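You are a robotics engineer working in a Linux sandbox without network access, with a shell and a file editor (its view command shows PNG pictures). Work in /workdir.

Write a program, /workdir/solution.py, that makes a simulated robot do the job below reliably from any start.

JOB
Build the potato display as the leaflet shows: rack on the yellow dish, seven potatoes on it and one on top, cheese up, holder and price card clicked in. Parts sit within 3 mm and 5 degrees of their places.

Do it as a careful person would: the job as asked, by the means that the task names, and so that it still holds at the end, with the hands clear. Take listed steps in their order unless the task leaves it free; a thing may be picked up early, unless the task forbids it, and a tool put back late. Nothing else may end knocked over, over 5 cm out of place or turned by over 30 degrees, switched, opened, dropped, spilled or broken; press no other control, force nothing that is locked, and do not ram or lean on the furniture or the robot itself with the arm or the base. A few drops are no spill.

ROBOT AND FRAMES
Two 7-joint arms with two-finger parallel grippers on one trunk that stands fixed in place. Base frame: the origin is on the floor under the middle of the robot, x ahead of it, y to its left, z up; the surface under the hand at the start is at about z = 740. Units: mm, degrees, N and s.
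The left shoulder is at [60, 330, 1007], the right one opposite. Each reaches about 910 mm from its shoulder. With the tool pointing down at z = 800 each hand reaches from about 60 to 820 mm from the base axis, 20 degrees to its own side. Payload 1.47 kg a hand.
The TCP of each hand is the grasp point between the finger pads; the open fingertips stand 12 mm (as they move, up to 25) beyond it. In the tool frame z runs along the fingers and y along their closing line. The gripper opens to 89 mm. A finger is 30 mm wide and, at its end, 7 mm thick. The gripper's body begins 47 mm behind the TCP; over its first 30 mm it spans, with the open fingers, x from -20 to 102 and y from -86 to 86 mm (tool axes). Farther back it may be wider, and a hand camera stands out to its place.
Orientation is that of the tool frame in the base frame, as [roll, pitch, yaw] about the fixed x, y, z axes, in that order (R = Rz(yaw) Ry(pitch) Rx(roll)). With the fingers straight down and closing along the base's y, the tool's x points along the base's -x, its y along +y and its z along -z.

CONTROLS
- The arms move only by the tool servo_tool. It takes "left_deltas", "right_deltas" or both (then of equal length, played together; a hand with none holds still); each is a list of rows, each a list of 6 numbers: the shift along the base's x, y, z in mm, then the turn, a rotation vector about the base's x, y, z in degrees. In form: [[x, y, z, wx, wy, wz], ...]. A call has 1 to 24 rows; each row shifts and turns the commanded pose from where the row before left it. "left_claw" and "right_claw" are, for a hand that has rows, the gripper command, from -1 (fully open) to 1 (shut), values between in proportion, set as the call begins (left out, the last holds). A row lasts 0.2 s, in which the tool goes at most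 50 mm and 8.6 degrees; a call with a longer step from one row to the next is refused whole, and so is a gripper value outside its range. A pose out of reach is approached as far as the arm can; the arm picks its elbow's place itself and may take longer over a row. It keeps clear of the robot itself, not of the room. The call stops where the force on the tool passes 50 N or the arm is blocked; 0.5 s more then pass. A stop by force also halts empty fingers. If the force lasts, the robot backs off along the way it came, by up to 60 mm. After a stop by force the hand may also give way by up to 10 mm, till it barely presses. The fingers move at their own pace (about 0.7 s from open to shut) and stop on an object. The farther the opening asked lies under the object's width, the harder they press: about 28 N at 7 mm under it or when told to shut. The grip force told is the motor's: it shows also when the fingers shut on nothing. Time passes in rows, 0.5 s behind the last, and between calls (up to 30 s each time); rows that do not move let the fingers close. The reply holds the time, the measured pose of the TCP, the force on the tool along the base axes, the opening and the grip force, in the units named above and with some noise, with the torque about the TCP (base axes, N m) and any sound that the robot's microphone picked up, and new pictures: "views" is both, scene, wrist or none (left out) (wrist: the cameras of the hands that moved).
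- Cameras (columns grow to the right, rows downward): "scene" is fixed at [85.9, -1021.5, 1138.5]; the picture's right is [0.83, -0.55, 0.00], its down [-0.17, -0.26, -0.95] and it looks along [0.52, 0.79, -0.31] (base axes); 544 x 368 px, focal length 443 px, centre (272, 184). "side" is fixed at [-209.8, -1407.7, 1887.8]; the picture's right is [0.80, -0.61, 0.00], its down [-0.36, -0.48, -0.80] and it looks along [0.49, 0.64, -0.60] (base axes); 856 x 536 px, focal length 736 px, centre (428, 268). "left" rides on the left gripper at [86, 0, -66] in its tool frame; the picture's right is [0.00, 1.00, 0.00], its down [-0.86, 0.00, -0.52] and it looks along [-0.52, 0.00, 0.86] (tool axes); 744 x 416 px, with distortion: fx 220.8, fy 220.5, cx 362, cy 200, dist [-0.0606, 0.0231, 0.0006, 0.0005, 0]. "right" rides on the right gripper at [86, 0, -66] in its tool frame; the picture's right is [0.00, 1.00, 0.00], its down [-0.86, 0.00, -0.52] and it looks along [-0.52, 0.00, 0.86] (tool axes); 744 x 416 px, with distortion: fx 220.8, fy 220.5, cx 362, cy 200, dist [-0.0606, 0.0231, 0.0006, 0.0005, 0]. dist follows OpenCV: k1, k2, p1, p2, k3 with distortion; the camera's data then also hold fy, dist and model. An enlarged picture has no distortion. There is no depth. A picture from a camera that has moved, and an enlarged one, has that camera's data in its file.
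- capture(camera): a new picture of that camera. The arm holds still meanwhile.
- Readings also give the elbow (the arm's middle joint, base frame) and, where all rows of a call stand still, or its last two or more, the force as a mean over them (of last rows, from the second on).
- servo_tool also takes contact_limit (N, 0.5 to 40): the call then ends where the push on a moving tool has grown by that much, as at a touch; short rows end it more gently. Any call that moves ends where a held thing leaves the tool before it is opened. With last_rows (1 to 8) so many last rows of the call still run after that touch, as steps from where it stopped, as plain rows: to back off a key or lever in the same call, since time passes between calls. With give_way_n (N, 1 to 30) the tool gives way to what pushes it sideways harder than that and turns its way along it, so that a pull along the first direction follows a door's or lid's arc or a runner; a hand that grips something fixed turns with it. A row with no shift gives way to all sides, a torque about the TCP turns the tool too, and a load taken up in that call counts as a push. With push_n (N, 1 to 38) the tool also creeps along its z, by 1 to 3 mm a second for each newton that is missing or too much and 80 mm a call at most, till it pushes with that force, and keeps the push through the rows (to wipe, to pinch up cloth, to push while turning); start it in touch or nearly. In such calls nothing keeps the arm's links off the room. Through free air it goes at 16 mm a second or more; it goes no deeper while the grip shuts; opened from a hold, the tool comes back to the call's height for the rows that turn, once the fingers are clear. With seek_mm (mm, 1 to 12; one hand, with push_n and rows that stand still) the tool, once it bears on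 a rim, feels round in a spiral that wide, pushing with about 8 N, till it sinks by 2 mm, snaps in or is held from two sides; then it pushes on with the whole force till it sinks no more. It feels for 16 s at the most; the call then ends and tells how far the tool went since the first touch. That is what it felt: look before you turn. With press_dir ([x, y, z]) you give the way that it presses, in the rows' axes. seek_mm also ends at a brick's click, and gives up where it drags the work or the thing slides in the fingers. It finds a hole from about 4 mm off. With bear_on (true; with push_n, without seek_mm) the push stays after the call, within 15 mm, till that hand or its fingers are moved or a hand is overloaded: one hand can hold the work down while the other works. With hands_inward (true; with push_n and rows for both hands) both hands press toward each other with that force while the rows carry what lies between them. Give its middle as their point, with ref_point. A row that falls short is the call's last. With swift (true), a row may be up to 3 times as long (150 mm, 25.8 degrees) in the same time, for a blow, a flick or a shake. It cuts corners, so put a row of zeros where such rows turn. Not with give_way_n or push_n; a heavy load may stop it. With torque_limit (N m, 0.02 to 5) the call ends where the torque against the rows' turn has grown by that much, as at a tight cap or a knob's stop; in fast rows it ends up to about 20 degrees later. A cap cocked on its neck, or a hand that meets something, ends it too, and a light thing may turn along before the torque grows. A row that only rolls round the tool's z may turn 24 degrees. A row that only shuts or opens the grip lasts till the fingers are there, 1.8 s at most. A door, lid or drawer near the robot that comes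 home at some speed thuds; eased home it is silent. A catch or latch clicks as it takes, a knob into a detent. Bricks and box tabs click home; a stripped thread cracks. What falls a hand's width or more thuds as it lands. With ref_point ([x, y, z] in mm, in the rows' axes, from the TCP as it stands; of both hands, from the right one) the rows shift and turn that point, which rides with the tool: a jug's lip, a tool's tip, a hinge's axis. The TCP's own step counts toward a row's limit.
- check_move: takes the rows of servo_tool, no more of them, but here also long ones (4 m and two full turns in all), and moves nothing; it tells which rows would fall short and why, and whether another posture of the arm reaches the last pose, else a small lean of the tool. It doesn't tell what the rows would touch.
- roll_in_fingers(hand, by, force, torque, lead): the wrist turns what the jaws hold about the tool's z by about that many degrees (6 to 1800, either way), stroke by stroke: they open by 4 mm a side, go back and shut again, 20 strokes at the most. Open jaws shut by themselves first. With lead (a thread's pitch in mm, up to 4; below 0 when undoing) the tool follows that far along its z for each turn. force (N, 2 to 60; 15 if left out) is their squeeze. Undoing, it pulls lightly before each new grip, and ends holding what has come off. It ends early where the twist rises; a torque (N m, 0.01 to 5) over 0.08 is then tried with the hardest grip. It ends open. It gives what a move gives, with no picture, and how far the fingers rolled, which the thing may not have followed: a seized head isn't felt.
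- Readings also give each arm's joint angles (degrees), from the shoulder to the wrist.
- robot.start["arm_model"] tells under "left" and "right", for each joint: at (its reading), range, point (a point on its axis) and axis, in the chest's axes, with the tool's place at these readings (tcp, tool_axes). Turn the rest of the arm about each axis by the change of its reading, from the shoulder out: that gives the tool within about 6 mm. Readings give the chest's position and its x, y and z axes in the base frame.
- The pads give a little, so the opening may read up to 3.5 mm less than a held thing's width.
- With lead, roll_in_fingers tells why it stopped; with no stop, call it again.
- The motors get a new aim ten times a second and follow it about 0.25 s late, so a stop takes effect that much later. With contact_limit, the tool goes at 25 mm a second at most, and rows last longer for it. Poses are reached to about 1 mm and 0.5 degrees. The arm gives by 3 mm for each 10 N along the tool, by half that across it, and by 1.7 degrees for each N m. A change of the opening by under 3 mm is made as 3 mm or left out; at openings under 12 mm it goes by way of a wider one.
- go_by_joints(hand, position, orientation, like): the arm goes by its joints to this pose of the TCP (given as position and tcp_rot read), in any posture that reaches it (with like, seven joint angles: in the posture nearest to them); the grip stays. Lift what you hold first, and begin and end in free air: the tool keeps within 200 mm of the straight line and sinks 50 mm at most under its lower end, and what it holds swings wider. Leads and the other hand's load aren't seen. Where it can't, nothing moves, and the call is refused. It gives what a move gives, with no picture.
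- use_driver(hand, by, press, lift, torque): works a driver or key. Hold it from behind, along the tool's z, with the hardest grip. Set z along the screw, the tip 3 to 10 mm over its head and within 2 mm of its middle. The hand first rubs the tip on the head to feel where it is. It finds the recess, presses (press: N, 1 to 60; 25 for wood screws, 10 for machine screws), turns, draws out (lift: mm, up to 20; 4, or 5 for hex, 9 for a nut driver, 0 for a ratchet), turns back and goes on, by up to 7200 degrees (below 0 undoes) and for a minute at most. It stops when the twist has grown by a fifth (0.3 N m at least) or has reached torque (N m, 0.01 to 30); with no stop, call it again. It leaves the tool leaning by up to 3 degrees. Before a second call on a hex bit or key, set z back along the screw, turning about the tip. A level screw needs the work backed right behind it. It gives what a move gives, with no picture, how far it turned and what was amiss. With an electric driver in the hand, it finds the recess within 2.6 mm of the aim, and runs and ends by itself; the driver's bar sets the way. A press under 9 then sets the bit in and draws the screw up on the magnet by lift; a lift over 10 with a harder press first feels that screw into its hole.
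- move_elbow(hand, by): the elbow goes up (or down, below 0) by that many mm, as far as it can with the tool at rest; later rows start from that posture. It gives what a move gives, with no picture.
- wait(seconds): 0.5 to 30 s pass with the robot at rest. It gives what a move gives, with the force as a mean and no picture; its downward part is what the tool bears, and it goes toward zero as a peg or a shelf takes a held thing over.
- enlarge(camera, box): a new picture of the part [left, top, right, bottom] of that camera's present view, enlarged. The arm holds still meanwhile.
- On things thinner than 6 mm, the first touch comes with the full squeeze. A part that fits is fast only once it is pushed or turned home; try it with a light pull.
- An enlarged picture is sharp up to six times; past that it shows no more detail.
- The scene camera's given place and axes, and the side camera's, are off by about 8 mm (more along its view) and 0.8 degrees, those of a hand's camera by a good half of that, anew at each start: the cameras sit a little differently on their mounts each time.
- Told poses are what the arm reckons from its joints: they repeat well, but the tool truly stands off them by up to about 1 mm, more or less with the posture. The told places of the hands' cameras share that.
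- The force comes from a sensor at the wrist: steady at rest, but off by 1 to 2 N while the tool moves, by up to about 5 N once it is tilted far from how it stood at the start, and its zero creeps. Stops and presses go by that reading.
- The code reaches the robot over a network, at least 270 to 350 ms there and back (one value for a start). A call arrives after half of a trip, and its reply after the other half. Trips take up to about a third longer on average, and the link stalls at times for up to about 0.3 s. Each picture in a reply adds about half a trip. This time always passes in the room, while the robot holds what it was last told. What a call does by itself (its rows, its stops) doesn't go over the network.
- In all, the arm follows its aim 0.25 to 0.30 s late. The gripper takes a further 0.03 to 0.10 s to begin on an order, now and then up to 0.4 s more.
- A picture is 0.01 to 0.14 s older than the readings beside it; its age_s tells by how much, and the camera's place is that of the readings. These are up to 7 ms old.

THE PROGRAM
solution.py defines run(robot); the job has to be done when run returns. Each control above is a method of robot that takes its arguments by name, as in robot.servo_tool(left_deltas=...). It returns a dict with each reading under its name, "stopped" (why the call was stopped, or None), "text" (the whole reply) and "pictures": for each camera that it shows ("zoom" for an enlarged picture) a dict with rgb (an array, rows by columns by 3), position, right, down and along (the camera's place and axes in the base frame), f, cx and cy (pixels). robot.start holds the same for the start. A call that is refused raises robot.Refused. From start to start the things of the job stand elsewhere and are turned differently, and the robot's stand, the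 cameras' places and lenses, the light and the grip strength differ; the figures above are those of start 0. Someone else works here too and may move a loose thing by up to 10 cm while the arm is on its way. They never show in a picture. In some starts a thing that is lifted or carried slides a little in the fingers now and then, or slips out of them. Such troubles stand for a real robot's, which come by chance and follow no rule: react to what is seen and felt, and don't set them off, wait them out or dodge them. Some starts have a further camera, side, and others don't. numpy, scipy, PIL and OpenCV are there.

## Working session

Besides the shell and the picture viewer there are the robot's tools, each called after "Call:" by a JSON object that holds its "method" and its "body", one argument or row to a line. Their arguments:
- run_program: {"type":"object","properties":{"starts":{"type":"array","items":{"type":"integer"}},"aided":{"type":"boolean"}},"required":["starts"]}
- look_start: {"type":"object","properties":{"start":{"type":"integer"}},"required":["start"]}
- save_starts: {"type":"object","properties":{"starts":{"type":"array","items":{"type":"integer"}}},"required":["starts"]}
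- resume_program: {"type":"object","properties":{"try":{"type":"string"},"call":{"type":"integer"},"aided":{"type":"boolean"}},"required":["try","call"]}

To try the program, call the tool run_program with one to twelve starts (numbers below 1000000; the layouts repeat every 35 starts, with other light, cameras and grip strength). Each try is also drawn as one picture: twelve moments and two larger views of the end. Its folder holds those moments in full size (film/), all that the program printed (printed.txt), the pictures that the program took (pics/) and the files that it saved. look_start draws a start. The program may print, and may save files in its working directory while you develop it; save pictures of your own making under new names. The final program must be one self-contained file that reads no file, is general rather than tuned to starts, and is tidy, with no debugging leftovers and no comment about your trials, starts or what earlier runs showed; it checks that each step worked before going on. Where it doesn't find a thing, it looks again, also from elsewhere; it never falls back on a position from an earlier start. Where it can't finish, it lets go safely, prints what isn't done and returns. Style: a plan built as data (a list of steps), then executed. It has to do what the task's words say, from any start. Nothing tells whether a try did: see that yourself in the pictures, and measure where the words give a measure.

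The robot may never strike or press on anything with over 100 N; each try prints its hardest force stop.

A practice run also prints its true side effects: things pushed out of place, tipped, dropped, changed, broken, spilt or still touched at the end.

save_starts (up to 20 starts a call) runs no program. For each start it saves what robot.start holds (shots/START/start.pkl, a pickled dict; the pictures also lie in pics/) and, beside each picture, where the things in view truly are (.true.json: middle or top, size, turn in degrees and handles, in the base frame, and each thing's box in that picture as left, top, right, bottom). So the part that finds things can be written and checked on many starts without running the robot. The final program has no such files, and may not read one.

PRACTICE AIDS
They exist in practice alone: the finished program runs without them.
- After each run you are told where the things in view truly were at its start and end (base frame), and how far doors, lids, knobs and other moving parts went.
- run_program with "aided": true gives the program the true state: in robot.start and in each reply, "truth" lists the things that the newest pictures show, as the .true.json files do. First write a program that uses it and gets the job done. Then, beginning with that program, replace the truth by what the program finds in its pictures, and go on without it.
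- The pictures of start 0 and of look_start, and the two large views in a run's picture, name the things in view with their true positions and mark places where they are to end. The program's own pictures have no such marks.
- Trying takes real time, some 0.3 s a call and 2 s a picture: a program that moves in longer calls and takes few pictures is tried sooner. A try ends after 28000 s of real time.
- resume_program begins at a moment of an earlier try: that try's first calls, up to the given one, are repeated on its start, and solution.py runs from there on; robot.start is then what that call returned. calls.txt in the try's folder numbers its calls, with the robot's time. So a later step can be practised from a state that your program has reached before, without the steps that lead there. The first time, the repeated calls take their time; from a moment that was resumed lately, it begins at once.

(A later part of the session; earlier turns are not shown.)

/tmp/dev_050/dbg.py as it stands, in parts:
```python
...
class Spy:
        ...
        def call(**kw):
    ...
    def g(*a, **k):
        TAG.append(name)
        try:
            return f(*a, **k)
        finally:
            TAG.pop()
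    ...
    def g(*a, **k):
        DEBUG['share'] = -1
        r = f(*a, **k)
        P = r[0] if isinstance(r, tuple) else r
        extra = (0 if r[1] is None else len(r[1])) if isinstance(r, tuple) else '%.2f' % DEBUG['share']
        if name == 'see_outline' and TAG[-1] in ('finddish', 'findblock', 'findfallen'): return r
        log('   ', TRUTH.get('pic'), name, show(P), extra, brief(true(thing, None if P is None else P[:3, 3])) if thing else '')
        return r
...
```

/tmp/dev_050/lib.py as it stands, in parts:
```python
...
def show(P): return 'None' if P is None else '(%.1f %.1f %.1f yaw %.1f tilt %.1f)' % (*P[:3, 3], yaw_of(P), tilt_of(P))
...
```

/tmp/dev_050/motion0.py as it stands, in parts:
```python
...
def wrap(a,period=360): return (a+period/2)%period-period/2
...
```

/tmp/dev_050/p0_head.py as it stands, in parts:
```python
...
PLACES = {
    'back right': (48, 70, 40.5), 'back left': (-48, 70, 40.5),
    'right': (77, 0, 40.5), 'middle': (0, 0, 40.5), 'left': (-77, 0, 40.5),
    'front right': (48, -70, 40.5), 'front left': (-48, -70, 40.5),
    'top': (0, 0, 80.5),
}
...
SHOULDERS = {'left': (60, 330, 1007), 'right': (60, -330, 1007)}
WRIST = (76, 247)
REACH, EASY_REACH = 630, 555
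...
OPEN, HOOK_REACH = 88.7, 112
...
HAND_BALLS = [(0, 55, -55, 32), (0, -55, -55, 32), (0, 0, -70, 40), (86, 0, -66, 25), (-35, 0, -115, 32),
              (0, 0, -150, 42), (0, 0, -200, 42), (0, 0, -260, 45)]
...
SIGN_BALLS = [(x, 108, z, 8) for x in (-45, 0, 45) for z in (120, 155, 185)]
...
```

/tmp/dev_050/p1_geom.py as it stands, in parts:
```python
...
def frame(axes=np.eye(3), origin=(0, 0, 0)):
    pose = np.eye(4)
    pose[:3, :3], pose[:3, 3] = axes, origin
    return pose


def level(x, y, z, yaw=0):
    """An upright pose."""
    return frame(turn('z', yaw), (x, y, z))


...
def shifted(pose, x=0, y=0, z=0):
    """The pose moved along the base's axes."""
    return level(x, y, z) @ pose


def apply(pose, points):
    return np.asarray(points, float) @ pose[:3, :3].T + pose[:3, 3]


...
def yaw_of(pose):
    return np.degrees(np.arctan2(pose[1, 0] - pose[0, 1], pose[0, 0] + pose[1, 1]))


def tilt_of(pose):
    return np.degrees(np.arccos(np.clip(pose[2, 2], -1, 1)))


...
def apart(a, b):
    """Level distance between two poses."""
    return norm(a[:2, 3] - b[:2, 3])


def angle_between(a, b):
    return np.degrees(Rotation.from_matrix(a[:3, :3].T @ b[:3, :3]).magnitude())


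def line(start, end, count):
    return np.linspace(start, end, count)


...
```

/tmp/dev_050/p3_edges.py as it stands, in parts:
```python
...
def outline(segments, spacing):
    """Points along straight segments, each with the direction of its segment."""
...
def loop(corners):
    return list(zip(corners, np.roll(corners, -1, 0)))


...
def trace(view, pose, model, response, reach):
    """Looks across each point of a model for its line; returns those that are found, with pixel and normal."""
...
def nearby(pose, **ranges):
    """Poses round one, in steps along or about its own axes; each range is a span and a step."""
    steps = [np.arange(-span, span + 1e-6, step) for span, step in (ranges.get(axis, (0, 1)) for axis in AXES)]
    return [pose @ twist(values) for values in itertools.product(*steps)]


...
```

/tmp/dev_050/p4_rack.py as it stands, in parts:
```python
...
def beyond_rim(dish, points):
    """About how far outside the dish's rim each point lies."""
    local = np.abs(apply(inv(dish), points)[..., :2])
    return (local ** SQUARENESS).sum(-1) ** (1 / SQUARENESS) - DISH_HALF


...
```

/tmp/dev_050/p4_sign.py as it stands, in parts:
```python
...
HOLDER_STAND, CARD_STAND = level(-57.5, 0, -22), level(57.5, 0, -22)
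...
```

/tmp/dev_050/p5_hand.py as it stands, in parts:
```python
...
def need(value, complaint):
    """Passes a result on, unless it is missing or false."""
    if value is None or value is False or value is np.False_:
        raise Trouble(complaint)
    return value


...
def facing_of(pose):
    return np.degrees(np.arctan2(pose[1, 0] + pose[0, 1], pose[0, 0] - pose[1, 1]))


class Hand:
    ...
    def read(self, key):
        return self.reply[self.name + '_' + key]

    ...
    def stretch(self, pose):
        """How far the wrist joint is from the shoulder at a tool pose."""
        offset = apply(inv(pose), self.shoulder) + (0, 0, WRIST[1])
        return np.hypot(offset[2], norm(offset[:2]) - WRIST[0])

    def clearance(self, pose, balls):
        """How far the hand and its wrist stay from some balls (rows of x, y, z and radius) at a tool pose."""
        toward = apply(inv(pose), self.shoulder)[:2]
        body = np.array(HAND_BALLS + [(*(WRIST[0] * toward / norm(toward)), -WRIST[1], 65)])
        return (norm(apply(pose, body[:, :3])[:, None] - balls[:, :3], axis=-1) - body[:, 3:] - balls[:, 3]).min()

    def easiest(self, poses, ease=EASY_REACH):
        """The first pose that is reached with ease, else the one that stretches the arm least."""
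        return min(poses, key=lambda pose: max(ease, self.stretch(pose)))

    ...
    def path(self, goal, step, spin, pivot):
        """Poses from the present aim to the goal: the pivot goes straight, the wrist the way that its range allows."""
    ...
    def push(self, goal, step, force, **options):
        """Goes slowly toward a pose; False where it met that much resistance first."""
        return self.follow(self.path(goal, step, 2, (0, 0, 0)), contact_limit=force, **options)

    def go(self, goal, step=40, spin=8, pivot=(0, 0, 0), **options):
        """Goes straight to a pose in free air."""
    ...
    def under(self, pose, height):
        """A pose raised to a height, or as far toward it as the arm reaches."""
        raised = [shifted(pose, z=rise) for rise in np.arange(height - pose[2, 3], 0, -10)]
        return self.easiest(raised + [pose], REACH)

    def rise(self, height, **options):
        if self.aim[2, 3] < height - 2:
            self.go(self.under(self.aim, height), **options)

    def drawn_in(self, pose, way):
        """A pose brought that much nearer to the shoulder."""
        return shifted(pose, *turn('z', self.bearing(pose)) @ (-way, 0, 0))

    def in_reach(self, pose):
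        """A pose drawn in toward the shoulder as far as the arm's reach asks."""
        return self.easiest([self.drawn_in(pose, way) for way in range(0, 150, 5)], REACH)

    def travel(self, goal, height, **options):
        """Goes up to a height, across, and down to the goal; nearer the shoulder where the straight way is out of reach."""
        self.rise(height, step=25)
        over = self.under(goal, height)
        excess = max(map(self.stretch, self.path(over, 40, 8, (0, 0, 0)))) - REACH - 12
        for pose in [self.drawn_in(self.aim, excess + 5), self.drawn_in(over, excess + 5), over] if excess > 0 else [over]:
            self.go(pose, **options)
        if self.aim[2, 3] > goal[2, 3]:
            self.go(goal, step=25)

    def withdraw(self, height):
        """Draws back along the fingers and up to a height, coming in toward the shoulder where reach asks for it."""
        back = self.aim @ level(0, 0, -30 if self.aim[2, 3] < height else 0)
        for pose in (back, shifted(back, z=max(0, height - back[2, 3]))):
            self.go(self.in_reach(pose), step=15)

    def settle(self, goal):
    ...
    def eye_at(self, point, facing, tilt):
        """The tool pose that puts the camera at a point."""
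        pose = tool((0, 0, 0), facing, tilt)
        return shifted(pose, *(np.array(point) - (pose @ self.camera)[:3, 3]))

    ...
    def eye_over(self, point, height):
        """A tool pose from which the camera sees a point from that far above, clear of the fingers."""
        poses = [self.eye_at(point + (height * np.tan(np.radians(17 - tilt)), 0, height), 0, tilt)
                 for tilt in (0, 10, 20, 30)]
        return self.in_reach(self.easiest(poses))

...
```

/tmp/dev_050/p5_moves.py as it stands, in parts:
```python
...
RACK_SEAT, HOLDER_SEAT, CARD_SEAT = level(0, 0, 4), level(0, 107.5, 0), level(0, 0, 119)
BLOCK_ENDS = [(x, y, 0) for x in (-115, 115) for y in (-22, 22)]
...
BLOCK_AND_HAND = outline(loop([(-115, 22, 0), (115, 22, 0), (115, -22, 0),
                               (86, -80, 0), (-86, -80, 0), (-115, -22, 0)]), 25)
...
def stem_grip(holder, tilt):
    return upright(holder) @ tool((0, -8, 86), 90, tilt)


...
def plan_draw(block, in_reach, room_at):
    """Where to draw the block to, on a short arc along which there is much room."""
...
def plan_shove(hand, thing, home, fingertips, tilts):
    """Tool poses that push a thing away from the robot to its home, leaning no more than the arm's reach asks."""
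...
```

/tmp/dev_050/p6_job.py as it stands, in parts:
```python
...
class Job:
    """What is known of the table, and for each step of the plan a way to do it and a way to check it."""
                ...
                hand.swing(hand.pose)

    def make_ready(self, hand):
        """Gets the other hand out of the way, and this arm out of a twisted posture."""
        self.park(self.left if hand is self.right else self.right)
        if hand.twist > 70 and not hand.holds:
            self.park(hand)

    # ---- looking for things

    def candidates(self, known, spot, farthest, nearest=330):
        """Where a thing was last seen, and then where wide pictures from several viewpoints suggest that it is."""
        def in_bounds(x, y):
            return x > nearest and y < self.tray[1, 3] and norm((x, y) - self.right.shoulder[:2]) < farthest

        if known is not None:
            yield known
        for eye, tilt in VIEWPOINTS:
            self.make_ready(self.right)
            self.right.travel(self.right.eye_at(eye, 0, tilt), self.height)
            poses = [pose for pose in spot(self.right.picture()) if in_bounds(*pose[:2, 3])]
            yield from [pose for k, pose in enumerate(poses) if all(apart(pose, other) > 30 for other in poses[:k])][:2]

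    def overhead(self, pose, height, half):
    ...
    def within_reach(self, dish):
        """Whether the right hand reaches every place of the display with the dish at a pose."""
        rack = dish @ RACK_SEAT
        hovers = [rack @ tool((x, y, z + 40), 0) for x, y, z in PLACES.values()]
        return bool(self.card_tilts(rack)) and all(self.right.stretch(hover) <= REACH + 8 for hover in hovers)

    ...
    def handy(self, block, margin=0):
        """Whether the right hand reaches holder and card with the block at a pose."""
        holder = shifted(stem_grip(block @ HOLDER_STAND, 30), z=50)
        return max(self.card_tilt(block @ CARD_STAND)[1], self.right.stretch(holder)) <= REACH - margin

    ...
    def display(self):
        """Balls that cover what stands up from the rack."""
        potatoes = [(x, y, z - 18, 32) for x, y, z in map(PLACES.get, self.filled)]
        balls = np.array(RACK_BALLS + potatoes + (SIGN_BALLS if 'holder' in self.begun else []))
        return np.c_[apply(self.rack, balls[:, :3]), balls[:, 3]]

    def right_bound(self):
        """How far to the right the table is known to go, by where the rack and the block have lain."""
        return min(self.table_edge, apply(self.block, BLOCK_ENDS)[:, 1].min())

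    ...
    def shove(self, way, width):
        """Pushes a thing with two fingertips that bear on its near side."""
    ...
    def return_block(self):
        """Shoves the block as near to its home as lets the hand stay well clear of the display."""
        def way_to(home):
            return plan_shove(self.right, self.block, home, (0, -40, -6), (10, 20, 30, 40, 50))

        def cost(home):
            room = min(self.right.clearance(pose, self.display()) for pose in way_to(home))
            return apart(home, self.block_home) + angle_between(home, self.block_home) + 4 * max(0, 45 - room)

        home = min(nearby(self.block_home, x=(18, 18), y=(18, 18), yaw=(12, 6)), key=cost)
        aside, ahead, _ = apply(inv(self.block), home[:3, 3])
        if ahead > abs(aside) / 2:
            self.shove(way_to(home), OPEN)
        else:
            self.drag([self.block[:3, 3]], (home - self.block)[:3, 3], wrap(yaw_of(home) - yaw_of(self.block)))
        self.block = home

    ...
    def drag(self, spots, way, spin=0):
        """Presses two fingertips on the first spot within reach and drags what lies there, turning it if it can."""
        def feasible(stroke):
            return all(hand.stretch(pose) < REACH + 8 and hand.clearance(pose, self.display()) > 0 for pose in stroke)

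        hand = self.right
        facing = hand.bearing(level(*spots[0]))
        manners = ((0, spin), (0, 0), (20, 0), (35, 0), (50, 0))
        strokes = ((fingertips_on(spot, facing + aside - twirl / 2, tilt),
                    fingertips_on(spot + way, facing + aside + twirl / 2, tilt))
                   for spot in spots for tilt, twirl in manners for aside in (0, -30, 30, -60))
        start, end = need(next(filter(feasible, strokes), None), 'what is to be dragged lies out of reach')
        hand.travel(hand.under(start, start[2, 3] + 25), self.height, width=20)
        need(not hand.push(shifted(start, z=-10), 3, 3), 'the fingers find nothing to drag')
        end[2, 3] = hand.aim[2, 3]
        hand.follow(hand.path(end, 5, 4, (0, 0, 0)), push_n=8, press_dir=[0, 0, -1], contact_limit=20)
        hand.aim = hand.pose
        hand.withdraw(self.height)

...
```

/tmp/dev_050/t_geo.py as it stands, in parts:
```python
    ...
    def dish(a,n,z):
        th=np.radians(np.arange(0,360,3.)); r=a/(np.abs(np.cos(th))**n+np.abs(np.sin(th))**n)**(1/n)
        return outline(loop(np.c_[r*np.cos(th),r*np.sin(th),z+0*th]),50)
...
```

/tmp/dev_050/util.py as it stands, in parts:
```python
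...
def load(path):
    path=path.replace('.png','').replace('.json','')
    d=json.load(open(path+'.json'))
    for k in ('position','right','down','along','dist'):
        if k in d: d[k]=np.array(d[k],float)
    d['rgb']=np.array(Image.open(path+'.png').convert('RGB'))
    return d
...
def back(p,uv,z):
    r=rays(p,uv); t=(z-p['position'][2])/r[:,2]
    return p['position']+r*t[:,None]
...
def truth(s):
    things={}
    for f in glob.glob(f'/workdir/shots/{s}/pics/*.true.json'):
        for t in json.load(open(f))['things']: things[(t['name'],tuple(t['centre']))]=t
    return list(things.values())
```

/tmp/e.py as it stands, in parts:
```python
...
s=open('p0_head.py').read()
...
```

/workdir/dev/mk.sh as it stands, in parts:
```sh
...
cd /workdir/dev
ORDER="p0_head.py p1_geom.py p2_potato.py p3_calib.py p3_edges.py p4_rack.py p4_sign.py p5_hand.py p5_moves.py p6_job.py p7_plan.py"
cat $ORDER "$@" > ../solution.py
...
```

```bash
cd /workdir/dev; grep "leant" ../runs/039_start53/log.txt | head -3 | cut -c1-250; cat > /tmp/cl.py <<'EOF'
from lib import *
import pickle,re,kin
st=pickle.load(open('../shots/0/start.pkl','rb')); A=kin.Arm(st,'right')
class H(Hand):
    def __init__(s,n): s.shoulder=np.array(SHOULDERS[n],float)
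R=H('right')
rack=level(522,-178,815,-86.3)
balls=np.array(SIGN_BALLS); balls=np.c_[apply(rack,balls[:,:3]),balls[:,3]]
print(balls)
for q,p,r in (([-16,58,41,71,-46,57,46],[753.0,-228.3,806.8],[-179.6,-10,-15.1]),):
    t,Rm,P,Ax=A.fk(q); T=frame(Rotation.from_euler('xyz',r,degrees=True).as_matrix(),p)
    print(t,'\n',P,'\n',Ax); print('model clearance',R.clearance(T,balls), 'at 1004',R.clearance(shifted(T,z=200),balls), [round(R.clearance(shifted(T,z=z),balls)) for z in range(-45,200,15)])
    toward = apply(inv(T), R.shoulder)[:2]; print('model wrist',apply(T,(*(WRIST[0]*toward/norm(toward)),-WRIST[1])))
    print('local',apply(inv(T),P))
EOF
./py /tmp/cl.py
```

```text
    ! #204 dragcard 1217s r [830.8, -358.8, 779.4] [-1.0, -5.3, 4.6] 20.4 [-12, 58, 13, 76, 18, 16, -45] the right wrist leant on something, up to 6 N
    ! #205 dragcard 1218s r [812.8, -359.2, 797.9] [0.9, -2.6, 0.6] 20.0 [-14, 52, 15, 83, 19, 16, -46] the right wrist leant on something, up to 6 N
[[ 626.87 -126.12  935.      8.  ]
 [ 626.87 -126.12  970.      8.  ]
 [ 626.87 -126.12 1000.      8.  ]
 [ 629.77 -171.03  935.      8.  ]
 [ 629.77 -171.03  970.      8.  ]
 [ 629.77 -171.03 1000.      8.  ]
 [ 632.68 -215.94  935.      8.  ]
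 [ 632.68 -215.94  970.      8.  ]
 [ 632.68 -215.94 1000.      8.  ]]
[ 754.07 -229.53  801.95] 
 [[  60.   -330.   1007.  ]
 [  60.   -330.   1007.  ]
 [ 298.8  -398.5  1162.28]
 [ 328.52 -371.19 1128.65]
 [ 647.96 -259.01 1035.54]
 [ 647.96 -259.01 1035.54]
 [ 728.58 -223.29  949.44]] 
 [[ 0.    0.    1.  ]
 [ 0.28  0.96  0.  ]
 [ 0.82 -0.23  0.53]
 [-0.13  0.82  0.56]
 [ 0.8   0.42 -0.43]
 [-0.51  0.85 -0.12]
 [ 0.17 -0.04 -0.98]]
model clearance -31.66946842671112 at 1004 84.6366837093062 [-55, -54, -45, -32, -18, -3, 11, 26, 28, 28, 30, 36, 43, 53, 64, 74, 82]
model wrist [ 637.28 -231.9  1037.84]
local [[-598.05  276.56 -310.68]
 [-598.05  276.56 -310.68]
 [-326.47  279.72 -420.49]
 [-311.05  245.86 -383.39]
 [ -52.27   55.33 -241.88]
 [ -52.27   55.33 -241.88]
 [   0.27    0.52 -144.8 ]]
```

```bash
cd /workdir/dev; cat > lay.py <<'EOF'
from lib import *
LAY={}
for s in range(20):
    T=truth(s); g=lambda n:[t for t in T if t['name']==n][0]
    d=g('square yellow dish'); h=g('card holder'); c=g('cheese potato price card'); k=g('potato rack')
    LAY[s]=(*d['centre'][:2],d['yaw'],k['centre'][1],*((np.array(h['centre'])+c['centre'])/2)[:2],c['yaw'])
for s,d,ky,h,c,y in ((20,(615,-128,-92),-424,(900,-260),(857,-366),-112),(21,(617,-270,-90),-569,(838,-422),(895,-522),-61),(22,(615,-180,6),-516,(812,-412),(787,-525),-103),
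 (23,(481,-173,-91),-500,(874,-282),(863,-397),-96),(24,(522,-179,93),-485,(931,-235),(873,-335),-121),(25,(590,-182,-89),-488,(842,-408),(856,-522),-83),
 (26,(656,-67,-80),-411,(879,-319),(932,-421),-63),(27,(593,-155,-173),-452,(863,-281),(915,-384),-64),(28,(590,-205,-96),-541,(849,-325),(896,-430),-66),(29,(680,-113,-89),-442,(878,-299),(919,-407),-70)):
    LAY[s]=(*d,ky,*(np.add(h,c)/2),y)
class H(Hand):
    def __init__(s,n): s.shoulder=np.array(SHOULDERS[n],float); s.name=n
def job_for(L):
    j=Job.__new__(Job); j.left,j.right=H('left'),H('right'); j.filled=set(); j.begun=set(); j.attempt=0; j.block_home=None; j.dish_home=None
    D=level(L[0],L[1],811,wrap(L[2],90)-90)
    way=0 if j.within_reach(D) else next(w for w in range(0,200,2) if j.within_reach(D@level(0,3-w,0)))
    j.dish=D@level(0,-way,0); j.rack=j.dish@RACK_SEAT; j.block=level(L[4],L[5],768,L[6]); j.table_edge=L[3]-140; j.pull=way
    return j
EOF
cat > /tmp/t.py <<'EOF'
from lay import *
for s,L in LAY.items():
    j=job_for(L); hand=j.right; block=j.block; display=j.display(); edge=j.right_bound()
    if j.handy(block): print(s,'handy',np.round(L)); continue
    grip = inv(block) @ hand.easiest([stem_grip(block @ HOLDER_STAND, tilt) for tilt in (30, 45, 60)], REACH - 10)
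    def room_at(pose):
        return min(beyond_rim(j.dish, apply(pose, BLOCK_AND_HAND[:, :3])).min(), apply(pose, BLOCK_ENDS)[:, 1].min() - edge + 40, hand.clearance(pose @ level(0, -28, 0) @ grip, display) + 15)
    goal=next(g for g in (plan_draw(block, lambda pose: j.handy(pose, m), room_at) for m in (24, 10)) if g is not None)
    j.filled=set(PLACES); j.begun={'holder'}; j.block_home=block; j.block=goal
    def way_to(home): return plan_shove(hand, j.block, home, (0, -40, -6), (10, 20, 30, 40, 50))
    def room(home): return min(hand.clearance(pose, j.display()) for pose in way_to(home))
    home=min(nearby(block, x=(18, 18), y=(18, 18), yaw=(12, 6)), key=lambda h: apart(h,block)+angle_between(h,block)+4*max(0,45-room(h)))
    W=way_to(home)
    print(s,np.round(L),'pull',j.pull,'->',show(goal)[:-10],'dist %.0f'%apart(goal,block),'room %.0f first %.0f tilt %.0f..%.0f'%(room(home),hand.clearance(W[0],j.display()),180-tilt_of(W[0]),180-tilt_of(W[-1])))
EOF
./py /tmp/t.py
```

```text
0 [ 575. -186.  -93. -529.  802. -514.  -55.] pull 0 -> (660.1 -540.4 768.0 yaw -107.5 dist 145 room 119 first 119 tilt 10..30
1 [ 597. -164.  -87. -495.  842. -413.  -66.] pull 0 -> (727.0 -446.1 768.0 yaw -108.0 dist 120 room 70 first 70 tilt 10..20
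2 [ 684. -232.  -93. -555.  846. -544. -102.] pull 46 -> (773.3 -511.0 768.0 yaw -130.0 dist 79 room 64 first 64 tilt 10..30
3 [ 627. -176.  -91. -517.  860. -467. -104.] pull 0 -> (805.0 -443.9 768.0 yaw -125.0 dist 60 room 79 first 79 tilt 10..30
4 [ 589. -199.  -87. -528.  834. -408.  -89.] pull 0 -> (762.0 -416.6 768.0 yaw -113.5 dist 73 room 43 first 43 tilt 10..20
5 [ 607. -158.  -85. -483.  826. -472.  -65.] pull 0 -> (699.7 -480.8 768.0 yaw -110.5 dist 127 room 86 first 86 tilt 10..20
6 [ 555. -167.   70. -481.  866. -440.  -85.] pull 0 -> (769.8 -421.1 768.0 yaw -120.0 dist 98 room 53 first 53 tilt 10..30
7 [ 626. -149.  -88. -444.  870. -368. -123.] pull 0 -> (810.0 -351.2 768.0 yaw -120.0 dist 63 room 45 first 45 tilt 10..20
8 [ 598. -212.  -90. -542.  784. -554.  -98.] pull 0 -> (717.4 -533.6 768.0 yaw -119.0 dist 70 room 102 first 102 tilt 10..10
9 [ 635. -116.  -91. -452.  767. -474.  -68.] pull 0 -> (665.9 -455.4 768.0 yaw -103.0 dist 103 room 102 first 102 tilt 10..10
10 [ 636. -175.  -92. -522.  832. -454. -109.] pull 0 -> (795.6 -437.6 768.0 yaw -123.0 dist 40 room 66 first 66 tilt 10..20
11 [ 579. -114.  -85. -452.  850. -434.  -63.] pull 0 -> (723.6 -447.2 768.0 yaw -108.5 dist 127 room 118 first 118 tilt 10..30
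12 [ 469. -177.    8. -517.  764. -382.  -78.] pull 0 -> (713.9 -386.3 768.0 yaw -95.5 dist 50 room 94 first 94 tilt 10..10
13 [ 631. -143.   88. -437.  792. -420.  -95.] pull 0 -> (740.2 -425.7 768.0 yaw -110.0 dist 52 room 64 first 64 tilt 10..10
14 [ 618. -187.   -6. -505.  896. -439.  -68.] pull 0 -> (749.4 -476.1 768.0 yaw -120.5 dist 151 room 80 first 80 tilt 10..50
15 [ 623. -203.  -88. -522.  898. -441. -116.] pull 0 -> (810.4 -393.7 768.0 yaw -121.0 dist 100 room 33 first 33 tilt 10..30
16 [ 529. -212.  167. -542.  843. -438.  -68.] pull 0 -> (725.8 -444.1 768.0 yaw -110.0 dist 117 room 62 first 64 tilt 10..20
17 [ 595. -209.    4. -515.  868. -349.  -54.] pull 0 -> (647.6 -497.7 768.0 yaw -93.0 dist 266 room 58 first 62 tilt 10..40
18 [ 597. -293.  177. -632.  826. -511. -104.] pull 0 -> (771.0 -487.9 768.0 yaw -125.0 dist 60 room 25 first 25 tilt 10..20
19 [ 608. -155.  -92. -489.  720. -459.  -89.] pull 0 -> (690.5 -458.0 768.0 yaw -98.0 dist 30 room 73 first 73 tilt 10..10
20 [ 615. -128.  -92. -424.  878. -313. -112.] pull 0 -> (808.7 -297.9 768.0 yaw -115.5 dist 71 room 20 first 20 tilt 10..30
21 [ 617. -270.  -90. -569.  866. -472.  -61.] pull 0 -> (594.0 -567.5 768.0 yaw -104.5 dist 289 room 65 first 79 tilt 10..40
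22 [ 615. -180.    6. -516.  800. -468. -103.] pull 0 -> (752.4 -452.3 768.0 yaw -118.0 dist 50 room 62 first 62 tilt 10..10
23 [ 481. -173.  -91. -500.  868. -340.  -96.] pull 0 -> (810.8 -324.3 768.0 yaw -117.0 dist 60 room 18 first 18 tilt 10..20
24 [ 522. -179.   93. -485.  902. -285. -121.] pull 0 -> (803.3 -236.9 768.0 yaw -110.0 dist 110 room -64 first -64 tilt 10..50
25 [ 590. -182.  -89. -488.  849. -465.  -83.] pull 0 -> (751.7 -450.0 768.0 yaw -118.0 dist 98 room 71 first 71 tilt 10..20
26 [ 656.  -67.  -80. -411.  906. -370.  -63.] pull 58 -> (770.1 -380.1 768.0 yaw -112.0 dist 136 room 106 first 106 tilt 10..50
27 [ 593. -155. -173. -452.  889. -332.  -64.] pull 0 -> (656.4 -467.9 768.0 yaw -90.0 dist 269 room 66 first 89 tilt 10..40
28 [ 590. -205.  -96. -541.  872. -378.  -66.] pull 0 -> (645.4 -501.8 768.0 yaw -91.0 dist 259 room 71 first 71 tilt 10..30
29 [ 680. -113.  -89. -442.  898. -353.  -70.] pull 46 -> (762.0 -395.3 768.0 yaw -112.0 dist 143 room 72 first 72 tilt 10..40
```

```bash
cd /workdir/dev; cat > near.py <<'EOF'
from lib import *
import re,sys,pickle,kin
from scipy.spatial.transform import Slerp
st=pickle.load(open('../shots/0/start.pkl','rb')); ARM={n:kin.Arm(st,n) for n in ('left','right')}
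def dist_box(P,rack,top):
    L=apply(inv(rack),P); lo=np.array([-48.5,103,110]); hi=np.array([48.5,112,top])
    return norm(np.maximum(np.maximum(lo-L,L-hi),0),axis=-1)
for d in sorted(glob.glob('../runs/%s_*'%sys.argv[1]),key=lambda d:int(d.split('start')[-1])):
    f=glob.glob(d+'/state_2[23]_*.pkl')
    if len(f)<2: continue
    f.sort(); n22,n23=[int(re.search(r'call(\d+)',x).group(1)) for x in f]; rack=pickle.load(open(f[1],'rb'))[1]['rack']
    last={}; worst={}
    for l in open(d+'/trace.txt'):
        m=re.match(r'(\d+) \d+ (\w+) (\w) \d+ (\[.*?\]) (\[.*?\]) F \[.*?\] w ([\d.-]+) (\[.*?\])',l)
        n,tag,h=int(m.group(1)),m.group(2),m.group(3); p,r,w,q=np.array(eval(m.group(4))),eval(m.group(5)),float(m.group(6)),np.array(eval(m.group(7)))
        cur=(p,Rotation.from_euler('xyz',r,degrees=True),w,q); prev=last.get(h,cur); last[h]=cur
        if n<=n22 or (h=='r' and n<=n23 and tag in('clickin','lineupcard')): continue
        if 'returndish' in tag or (tag=='finddish' and False): pass
        top=131 if n<=n23 else 189
        S=Slerp([0,1],Rotation.concatenate([prev[1],cur[1]]))
        for t in np.linspace(0,1,9):
            T=frame(S(t).as_matrix(),prev[0]+(p-prev[0])*t); ww=max(w,prev[2])/2
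            fin=apply(T,[(x,s*(ww+o),z) for x in(-15,0,15) for s in(-1,1) for o in (0,8) for z in (12+13*(1-ww/44.4),0,-20)])
            B=np.array(HAND_BALLS); P=ARM['left' if h=='l' else 'right'].fk(prev[3]+(q-prev[3])*t)[2]
            fore=line(P[3],P[4],10)
            for k,v in (('fing',dist_box(fin,rack,top).min()),('body',(dist_box(apply(T,B[:,:3]),rack,top)-B[:,3]).min()),('wrist',dist_box(fore,rack,top).min()-55)):
                if tag=='setcard' and k=='fing' and h=='r': continue
                if v<worst.get(k,(999,))[0]: worst[k]=(round(v),n,tag,h)
    print(os.path.basename(d),worst)
EOF
./py near.py 049; ./py near.py 044; ./py near.py 051
```

```text
049_start219 {'fing': (42, 836, 'findblock', 'r'), 'body': (62, 836, 'findblock', 'r'), 'wrist': (212, 829, 'setcard', 'r')}
049_start220 {'fing': (41, 747, 'findblock', 'r'), 'body': (60, 747, 'findblock', 'r'), 'wrist': (141, 755, 'returnblock', 'r')}
049_start221 {'fing': (42, 808, 'findblock', 'r'), 'body': (66, 808, 'findblock', 'r'), 'wrist': (232, 817, 'returnblock', 'r')}
049_start222 {'fing': (43, 851, 'findblock', 'r'), 'body': (65, 851, 'findblock', 'r'), 'wrist': (105, 860, 'returnblock', 'r')}
049_start223 {'fing': (42, 709, 'findblock', 'r'), 'body': (62, 708, 'findblock', 'r'), 'wrist': (196, 718, 'returnblock', 'r')}
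049_start224 {'fing': (41, 722, 'findblock', 'r'), 'body': (61, 722, 'findblock', 'r'), 'wrist': (170, 729, 'returnblock', 'r')}
049_start225 {'fing': (36, 744, 'findblock', 'r'), 'body': (44, 749, 'returnblock', 'r'), 'wrist': (77, 751, 'returnblock', 'r')}
049_start226 {'fing': (41, 874, 'findblock', 'r'), 'body': (69, 874, 'findblock', 'r'), 'wrist': (86, 883, 'returnblock', 'r')}
049_start227 {'fing': (41, 688, 'findblock', 'r'), 'body': (66, 688, 'findblock', 'r'), 'wrist': (123, 697, 'returnblock', 'r')}
049_start228 {'fing': (40, 615, 'findblock', 'r'), 'body': (46, 621, 'returnblock', 'r'), 'wrist': (57, 623, 'returnblock', 'r')}
044_start185 {'fing': (41, 871, 'findblock', 'r'), 'body': (59, 872, 'findblock', 'r'), 'wrist': (111, 879, 'returnblock', 'r')}
044_start186 {'fing': (5, 1100, 'takecard', 'r'), 'body': (36, 1100, 'takecard', 'r'), 'wrist': (166, 1100, 'takecard', 'r')}
044_start187 {'fing': (44, 841, 'findblock', 'r'), 'body': (68, 841, 'findblock', 'r'), 'wrist': (96, 850, 'returnblock', 'r')}
044_start188 {'fing': (40, 821, 'findblock', 'r'), 'body': (61, 821, 'findblock', 'r'), 'wrist': (187, 832, 'returnblock', 'r')}
044_start189 {'fing': (40, 738, 'findblock', 'r'), 'body': (64, 738, 'findblock', 'r'), 'wrist': (174, 747, 'returnblock', 'r')}
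044_start190 {'fing': (40, 860, 'findblock', 'r'), 'body': (43, 865, 'returnblock', 'r'), 'wrist': (84, 868, 'returnblock', 'r')}
044_start191 {'fing': (42, 707, 'findblock', 'r'), 'body': (67, 707, 'findblock', 'r'), 'wrist': (80, 716, 'returnblock', 'r')}
044_start193 {'fing': (42, 616, 'findblock', 'r'), 'body': (47, 622, 'returnblock', 'r'), 'wrist': (58, 623, 'returnblock', 'r')}
044_start194 {'fing': (44, 721, 'findblock', 'r'), 'body': (65, 721, 'findblock', 'r'), 'wrist': (236, 721, 'findblock', 'r')}
051_start24 {'fing': (5, 784, 'findblock', 'r'), 'body': (30, 781, 'recover', 'r'), 'wrist': (-4, 841, 'returnblock', 'r')}
```

```bash
cd /workdir/dev; sed -n '/^109[5-9] /p;/^110[0-2] /p' ../runs/044_start186/trace.txt | cut -c1-200; grep -n "TROUBLE" ../runs/044_start186/log.txt | tail -4; cat > /tmp/e.py <<'EOF'
def sub(f,a,b):
    s=open(f).read()
    assert s.count(a)==1,(f,a,s.count(a))
    open(f,'w').write(s.replace(a,b))
f='p5_hand.py'
sub(f,'''    def travel(self, goal, height, **options):
        """Goes up to a height, across, and down to the goal; nearer the shoulder where the straight way is out of reach."""
        self.rise(height, step=25)
        over = self.under(goal, height)
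        excess = max(map(self.stretch, self.path(over, 40, 8, (0, 0, 0)))) - REACH - 12
        for pose in [self.drawn_in(self.aim, excess + 5), self.drawn_in(over, excess + 5), over] if excess > 0 else [over]:
            self.go(pose, **options)
''','''    def aloft(self, pose, height):
        """A pose that is at least at a height, drawn in as far as the arm's reach asks there."""
        return self.in_reach(shifted(pose, z=max(0, height - pose[2, 3])))

    def travel(self, goal, height, **options):
        """Goes up to a height, across, and down to the goal; nearer the shoulder where that way is out of reach."""
        self.rise(height, step=25)
        if self.aim[2, 3] < height - 20:
            self.go(self.aloft(self.aim, height), step=25)
        over = self.under(goal, height)
        stops = [self.aloft(goal, height), over] if over[2, 3] < height - 20 else [over]
        excess = max(map(self.stretch, self.path(stops[0], 40, 8, (0, 0, 0)))) - REACH - 12
        if excess > 0:
            stops = [self.drawn_in(pose, excess + 5) for pose in (self.aim, stops[0])] + stops
        for pose in stops:
            self.go(pose, **options)
''')
sub(f,'''        for pose in (back, shifted(back, z=max(0, height - back[2, 3]))):
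            self.go(self.in_reach(pose), step=15)
''','''        for pose in (self.in_reach(back), self.aloft(back, height)):
            self.go(pose, step=15)
''')
sub(f,'''        """Goes slowly toward a pose; False where it met that much resistance first."""
''','''        """Goes slowly toward a pose; False where it met that much resistance first."""
        need('leant on' not in self.reply['text'], f'the {self.name} arm touches something')
''')
f='p6_job.py'
sub(f,'''        self.make_ready(self.right)
        self.right.travel(self.right.eye_over(pose[:3, 3], height), self.height)
        return''','''        self.look_from(self.right.eye_over(pose[:3, 3], height))
        return''')
sub(f,'''            self.make_ready(self.right)
            self.right.travel(self.right.eye_at(eye, 0, tilt), self.height)
            poses =''','''            self.look_from(self.right.eye_at(eye, 0, tilt))
            poses =''')
sub(f,'''            self.make_ready(self.right)
            self.right.travel(self.right.in_reach(self.right.eye_at(apply(guess, (0, -120, 360)), 0, 30)), self.height)
''','''            self.look_from(self.right.eye_at(apply(guess, (0, -120, 360)), 0, 30))
''')
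sub(f,'''    # ---- looking for things

''','''    # ---- looking for things

    def look_from(self, pose):
        """Brings the right hand to a viewpoint, no lower than clears the display."""
        self.make_ready(self.right)
        self.right.travel(self.right.aloft(pose, self.height), self.height)

''')
sub(f,'''    def right_bound(self):''','''    def room_along(self, stroke):
        """How far the right hand stays from the display along some poses, and above the first and the last."""
        display = self.display()
        above = [shifted(pose, z=rise) for pose in (stroke[0], stroke[-1]) for rise in range(40, 241, 40)]
        return min(self.right.clearance(pose, display) for pose in [*stroke, *above])

    def right_bound(self):''')
sub(f,'''        """Shoves the block as near to its home as lets the hand stay well clear of the display."""''','''        """Shoves the block as near to its home as lets the hand stay clear of the display, or else drags it."""''')
sub(f,'''            room = min(self.right.clearance(pose, self.display()) for pose in way_to(home))
            return apart(home, self.block_home) + angle_between(home, self.block_home) + 4 * max(0, 45 - room)
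''','''            crowding = max(0, 45 - self.room_along(way_to(home)))
            return apart(home, self.block_home) + angle_between(home, self.block_home) + 4 * crowding
''')
sub(f,'''        if ahead > abs(aside) / 2:
            self.shove(way_to(home), OPEN)
        else:
            self.drag([self.block[:3, 3]], (home - self.block)[:3, 3], wrap(yaw_of(home) - yaw_of(self.block)))
''','''        if ahead > abs(aside) / 2 and self.room_along(way_to(home)) > 5:
            self.shove(way_to(home), OPEN)
        else:
            spots = apply(self.block, [(x, 0, 0) for x in (0, 20, 40)])
            self.drag(spots, (home - self.block)[:3, 3], wrap(yaw_of(home) - yaw_of(self.block)))
''')
sub(f,'''            return all(hand.stretch(pose) < REACH + 8 and hand.clearance(pose, self.display()) > 0 for pose in stroke)
''','''            return max(map(hand.stretch, stroke)) < REACH + 8 and self.room_along(stroke) > 5
''')
sub(f,'''for aside in (0, -30, 30, -60))''','''for aside in (0, -30, 30, -60, 60))''')
EOF
python3 /tmp/e.py; cat > /tmp/t.py <<'EOF'
from lay import *
import sys
g=np.random.default_rng(0)
cases=list(LAY.items())
print('rel',[(round(L[4]-L[0]),round(L[5]-L[1]),round(L[6])) for L in LAY.values()])
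extra=[]
while len(extra)<40:
    L=(g.uniform(470,660),g.uniform(-260,-100),g.uniform(-100,-80),-500,g.uniform(800,910),g.uniform(-380,-260),g.uniform(-125,-55))
    D=level(*L[:2],811,L[2]); B=level(*L[4:6],768,L[6])
    if beyond_rim(D,apply(B,outline(loop([(-115,22,0),(115,22,0),(115,-22,0),(-115,-22,0)]),20)[:,:3])).min()>100: extra.append(('x',L))
for s,L in [c for c in cases if c[0] in (18,20,23,24)]+extra:
    j=job_for(L); hand=j.right; block=j.block; display=j.display(); edge=j.right_bound()
    if j.handy(block): print(s,'handy',np.round(L)); continue
    grip = inv(block) @ hand.easiest([stem_grip(block @ HOLDER_STAND, tilt) for tilt in (30, 45, 60)], REACH - 10)
    def room_at(pose):
        return min(beyond_rim(j.dish, apply(pose, BLOCK_AND_HAND[:, :3])).min(), apply(pose, BLOCK_ENDS)[:, 1].min() - edge + 40, hand.clearance(pose @ level(0, -28, 0) @ grip, display) + 15)
    goal=next((g_ for g_ in (plan_draw(block, lambda pose: j.handy(pose, m), room_at) for m in (24, 10)) if g_ is not None),None)
    if goal is None: print(s,np.round(L),'NO DRAW'); continue
    j.filled=set(PLACES); j.begun={'holder'}; j.block_home=block; j.block=goal; j.height=1045
    out=[]
    j.shove=lambda way,w: out.append('shove room %.0f'%j.room_along(way))
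    class Stop(Exception): pass
    def trav(start,*a,**k): out.append('drag tilt %.0f facing %.0f room %.0f'%(180-tilt_of(start),facing_of(start),j.room_along([shifted(start,z=-25)]))); raise Stop
    hand.travel=trav
    try: j.return_block(); out.append('left %.0f %.0f'%(apart(j.block,block),angle_between(j.block,block)))
    except Stop: out.append('turn %.0f'%angle_between(goal,block))
    except Trouble as t: out.append('TROUBLE')
    print(s,np.round(L).astype(int),'->',show(goal)[:-10],*out)
EOF
./py /tmp/t.py
```

```text
1095 1731 findfallen r 8 [702.2, 41.5, 989.6] [-179.9, -29.8, -0.2] F [0.2, -0.4, 0.0] w 88.8 [9, 44, 42, 68, -54, 60, 58] None
1096 1733 findfallen r 1 [701.1, 43.3, 971.9] [-179.9, -29.8, -0.2] F [0.3, -0.2, 0.3] w 88.8 [9, 45, 41, 70, -55, 58, 60] None
1097 1734 findfallen r 1 [701.2, 43.2, 972.0] [-179.9, -29.8, -0.2] F [0.3, -0.1, 0.4] w 88.8 [9, 45, 41, 70, -55, 58, 60] None
1099 1736 takecard r 1 [701.2, 42.7, 988.2] [-179.9, -29.8, -0.2] F [0.2, -0.2, 0.2] w 88.8 [9, 44, 42, 68, -54, 59, 58] None
1100 1740 takecard r 14 [709.4, -510.8, 909.3] [180.0, -41.3, 75.0] F [1.0, -0.5, 0.4] w 24.8 [-56, 76, 79, 51, -32, 85, -84] None
1101 1741 takecard r 2 [709.4, -510.5, 865.1] [-179.8, -41.0, 74.7] F [0.9, -1.0, 0.9] w 24.8 [-58, 79, 77, 55, -33, 80, -85] None
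1102 1742 takecard r 1 [709.5, -510.0, 865.3] [-179.8, -40.9, 74.8] F [0.9, -0.9, 0.7] w 24.8 [-58, 79, 77, 55, -33, 80, -85] None
414:  TROUBLE #1472 ['x', 'recover'] the right hand cannot get to where it should
419:  TROUBLE #1489 ['x', 'clearhands', 'recover'] the right hand cannot get to where it should
423:  TROUBLE #1506 ['x', 'recover'] the right hand cannot get to where it should
427:  TROUBLE #1523 ['x', 'recover'] the right hand cannot get to where it should
rel [(228, -328, -55), (245, -249, -66), (162, -312, -102), (233, -291, -104), (245, -208, -89), (219, -314, -65), (312, -272, -85), (244, -218, -123), (186, -342, -98), (132, -358, -68), (196, -279, -109), (270, -320, -63), (294, -205, -78), (161, -278, -95), (278, -252, -68), (276, -238, -116), (314, -226, -68), (274, -140, -54), (229, -218, -104), (112, -304, -89), (264, -185, -112), (250, -202, -61), (184, -288, -103), (388, -166, -96), (380, -106, -121), (259, -283, -83), (250, -303, -63), (296, -178, -64), (282, -172, -66), (218, -240, -70)]
18 [ 597 -293  177 -632  826 -511 -104] -> (771.0 -487.9 768.0 yaw -125.0 shove room 25 left 0 0
20 [ 615 -128  -92 -424  878 -313 -112] -> (808.7 -297.9 768.0 yaw -115.5 shove room 20 left 0 0
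23 [ 481 -173  -91 -500  868 -340  -96] -> (810.8 -324.3 768.0 yaw -117.0 shove room 18 left 0 0
24 [ 522 -179   93 -485  902 -285 -121] -> (803.3 -236.9 768.0 yaw -110.0 drag tilt 50 facing 37 room 25 turn 11
x [ 585 -143  -89 -500  903 -282 -125] -> (805.5 -231.8 768.0 yaw -108.3 drag tilt 50 facing 38 room 10 turn 16
x [ 527 -192  -99 -500  814 -300  -80] -> (754.0 -301.1 768.0 yaw -100.7 drag tilt 20 facing 32 room 12 turn 21
x [ 587 -199  -80 -500  908 -298  -79] -> (807.1 -318.2 768.0 yaw -114.5 drag tilt 50 facing 31 room 29 turn 35
x [ 601 -198  -97 -500  879 -317 -103] -> (812.8 -295.6 768.0 yaw -113.8 drag tilt 35 facing 33 room 14 turn 11
x [ 562 -118  -81 -500  839 -311 -102] -> (801.0 -300.3 768.0 yaw -112.5 shove room 59 left 0 0
x [ 583 -206  -92 -500  898 -353  -81] -> (796.6 -369.8 768.0 yaw -116.4 shove room 17 left 0 0
x [ 486 -127  -84 -500  826 -275 -121] -> (800.2 -260.1 768.0 yaw -116.4 shove room 9 left 0 0
x [ 534 -236  -91 -500  888 -352 -121] -> (809.2 -308.2 768.0 yaw -116.9 drag tilt 50 facing 32 room 19 turn 4
x [ 547 -228  -98 -500  864 -344  -78] -> (775.0 -341.1 768.0 yaw -109.5 drag tilt 35 facing 29 room 35 turn 31
x [ 508 -109  -93 -500  812 -305  -60] -> (720.9 -347.7 768.0 yaw -95.1 shove room 91 left 0 0
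x [ 549 -142  -86 -500  903 -366  -74] -> (785.4 -359.6 768.0 yaw -116.0 shove room 72 left 0 0
x [ 498 -104  -82 -500  890 -322 -109] -> (798.7 -283.0 768.0 yaw -118.7 shove room 44 left 0 0
x handy [ 478. -143.  -88. -500.  803. -294. -124.]
x [ 535 -191  -81 -500  862 -349 -108] -> (805.7 -327.9 768.0 yaw -114.1 drag tilt 35 facing 0 room 46 turn 6
x [ 547 -114  -99 -500  890 -330  -67] -> (773.4 -338.0 768.0 yaw -108.9 shove room 67 left 0 0
x [ 472 -202  -98 -500  872 -347  -76] -> (773.4 -344.4 768.0 yaw -110.8 drag tilt 35 facing -1 room 6 turn 35
x [ 637 -178  -93 -500  909 -342 -112] -> (826.6 -331.5 768.0 yaw -116.2 drag tilt 35 facing -0 room 29 turn 4
x [ 545 -114  -89 -500  864 -357  -88] -> (785.1 -344.7 768.0 yaw -112.2 shove room 85 left 0 0
x [ 504 -198  -99 -500  880 -369  -97] -> (813.0 -349.9 768.0 yaw -118.3 drag tilt 35 facing -2 room 13 turn 21
x [ 484 -249  -83 -500  870 -320 -114] -> (805.6 -292.4 768.0 yaw -113.6 drag tilt 50 facing 33 room 12 turn 0
x [ 488 -167  -96 -500  889 -321  -56] -> (746.1 -345.8 768.0 yaw -108.3 shove room 22 left 0 0
x [ 505 -106  -84 -500  853 -282  -83] -> (783.6 -278.4 768.0 yaw -107.3 shove room 48 left 0 0
x [ 594 -114  -99 -500  892 -334 -102] -> (806.6 -306.1 768.0 yaw -115.7 shove room 37 left 0 0
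x handy [ 539. -193.  -89. -500.  812. -331. -125.]
x [ 551 -166  -98 -500  903 -298  -67] -> (786.3 -316.6 768.0 yaw -109.3 drag tilt 50 facing 31 room 49 turn 42
x [ 571 -130  -80 -500  839 -359  -98] -> (790.1 -347.8 768.0 yaw -112.6 shove room 68 left 0 0
x [ 506 -122  -89 -500  853 -272 -119] -> (808.4 -250.3 768.0 yaw -111.5 drag tilt 35 facing 6 room 35 turn 8
x [ 602 -208  -96 -500  874 -336 -102] -> (813.6 -329.2 768.0 yaw -116.9 drag tilt 35 facing 0 room 15 turn 15
x [ 496 -210  -86 -500  899 -339 -108] -> (805.5 -303.9 768.0 yaw -113.3 drag tilt 50 facing 32 room 40 turn 5
x [ 514 -140  -87 -500  880 -370 -100] -> (813.4 -348.7 768.0 yaw -117.8 shove room 58 left 0 0
x [ 629 -139  -86 -500  900 -281 -112] -> (823.4 -258.1 768.0 yaw -112.5 drag tilt 35 facing 5 room 19 turn 0
x [ 488 -259  -94 -500  909 -348  -67] -> (782.4 -353.0 768.0 yaw -112.4 drag tilt 50 facing 28 room 28 turn 45
x [ 503 -166  -81 -500  879 -262  -85] -> (799.7 -255.0 768.0 yaw -108.8 drag tilt 35 facing 6 room 12 turn 24
x [ 598 -138  -98 -500  869 -330  -82] -> (790.3 -316.5 768.0 yaw -110.0 shove room 28 left 0 0
x [ 602 -166  -85 -500  857 -324 -105] -> (810.0 -308.3 768.0 yaw -114.9 shove room 8 left 0 0
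x [ 514 -149  -86 -500  822 -263  -78] -> (752.0 -265.2 768.0 yaw -102.5 drag tilt 20 facing 5 room 23 turn 24
x [ 571 -125  -90 -500  852 -349 -114] -> (807.1 -327.8 768.0 yaw -116.6 shove room 51 left 0 0
x [ 508 -158  -84 -500  867 -357 -117] -> (813.2 -330.0 768.0 yaw -116.8 shove room 32 left 0 0
x handy [ 566. -130.  -96. -500.  808. -314. -112.]
x [ 483 -136  -84 -500  844 -345 -106] -> (806.1 -331.5 768.0 yaw -115.6 shove room 62 left 0 0
```

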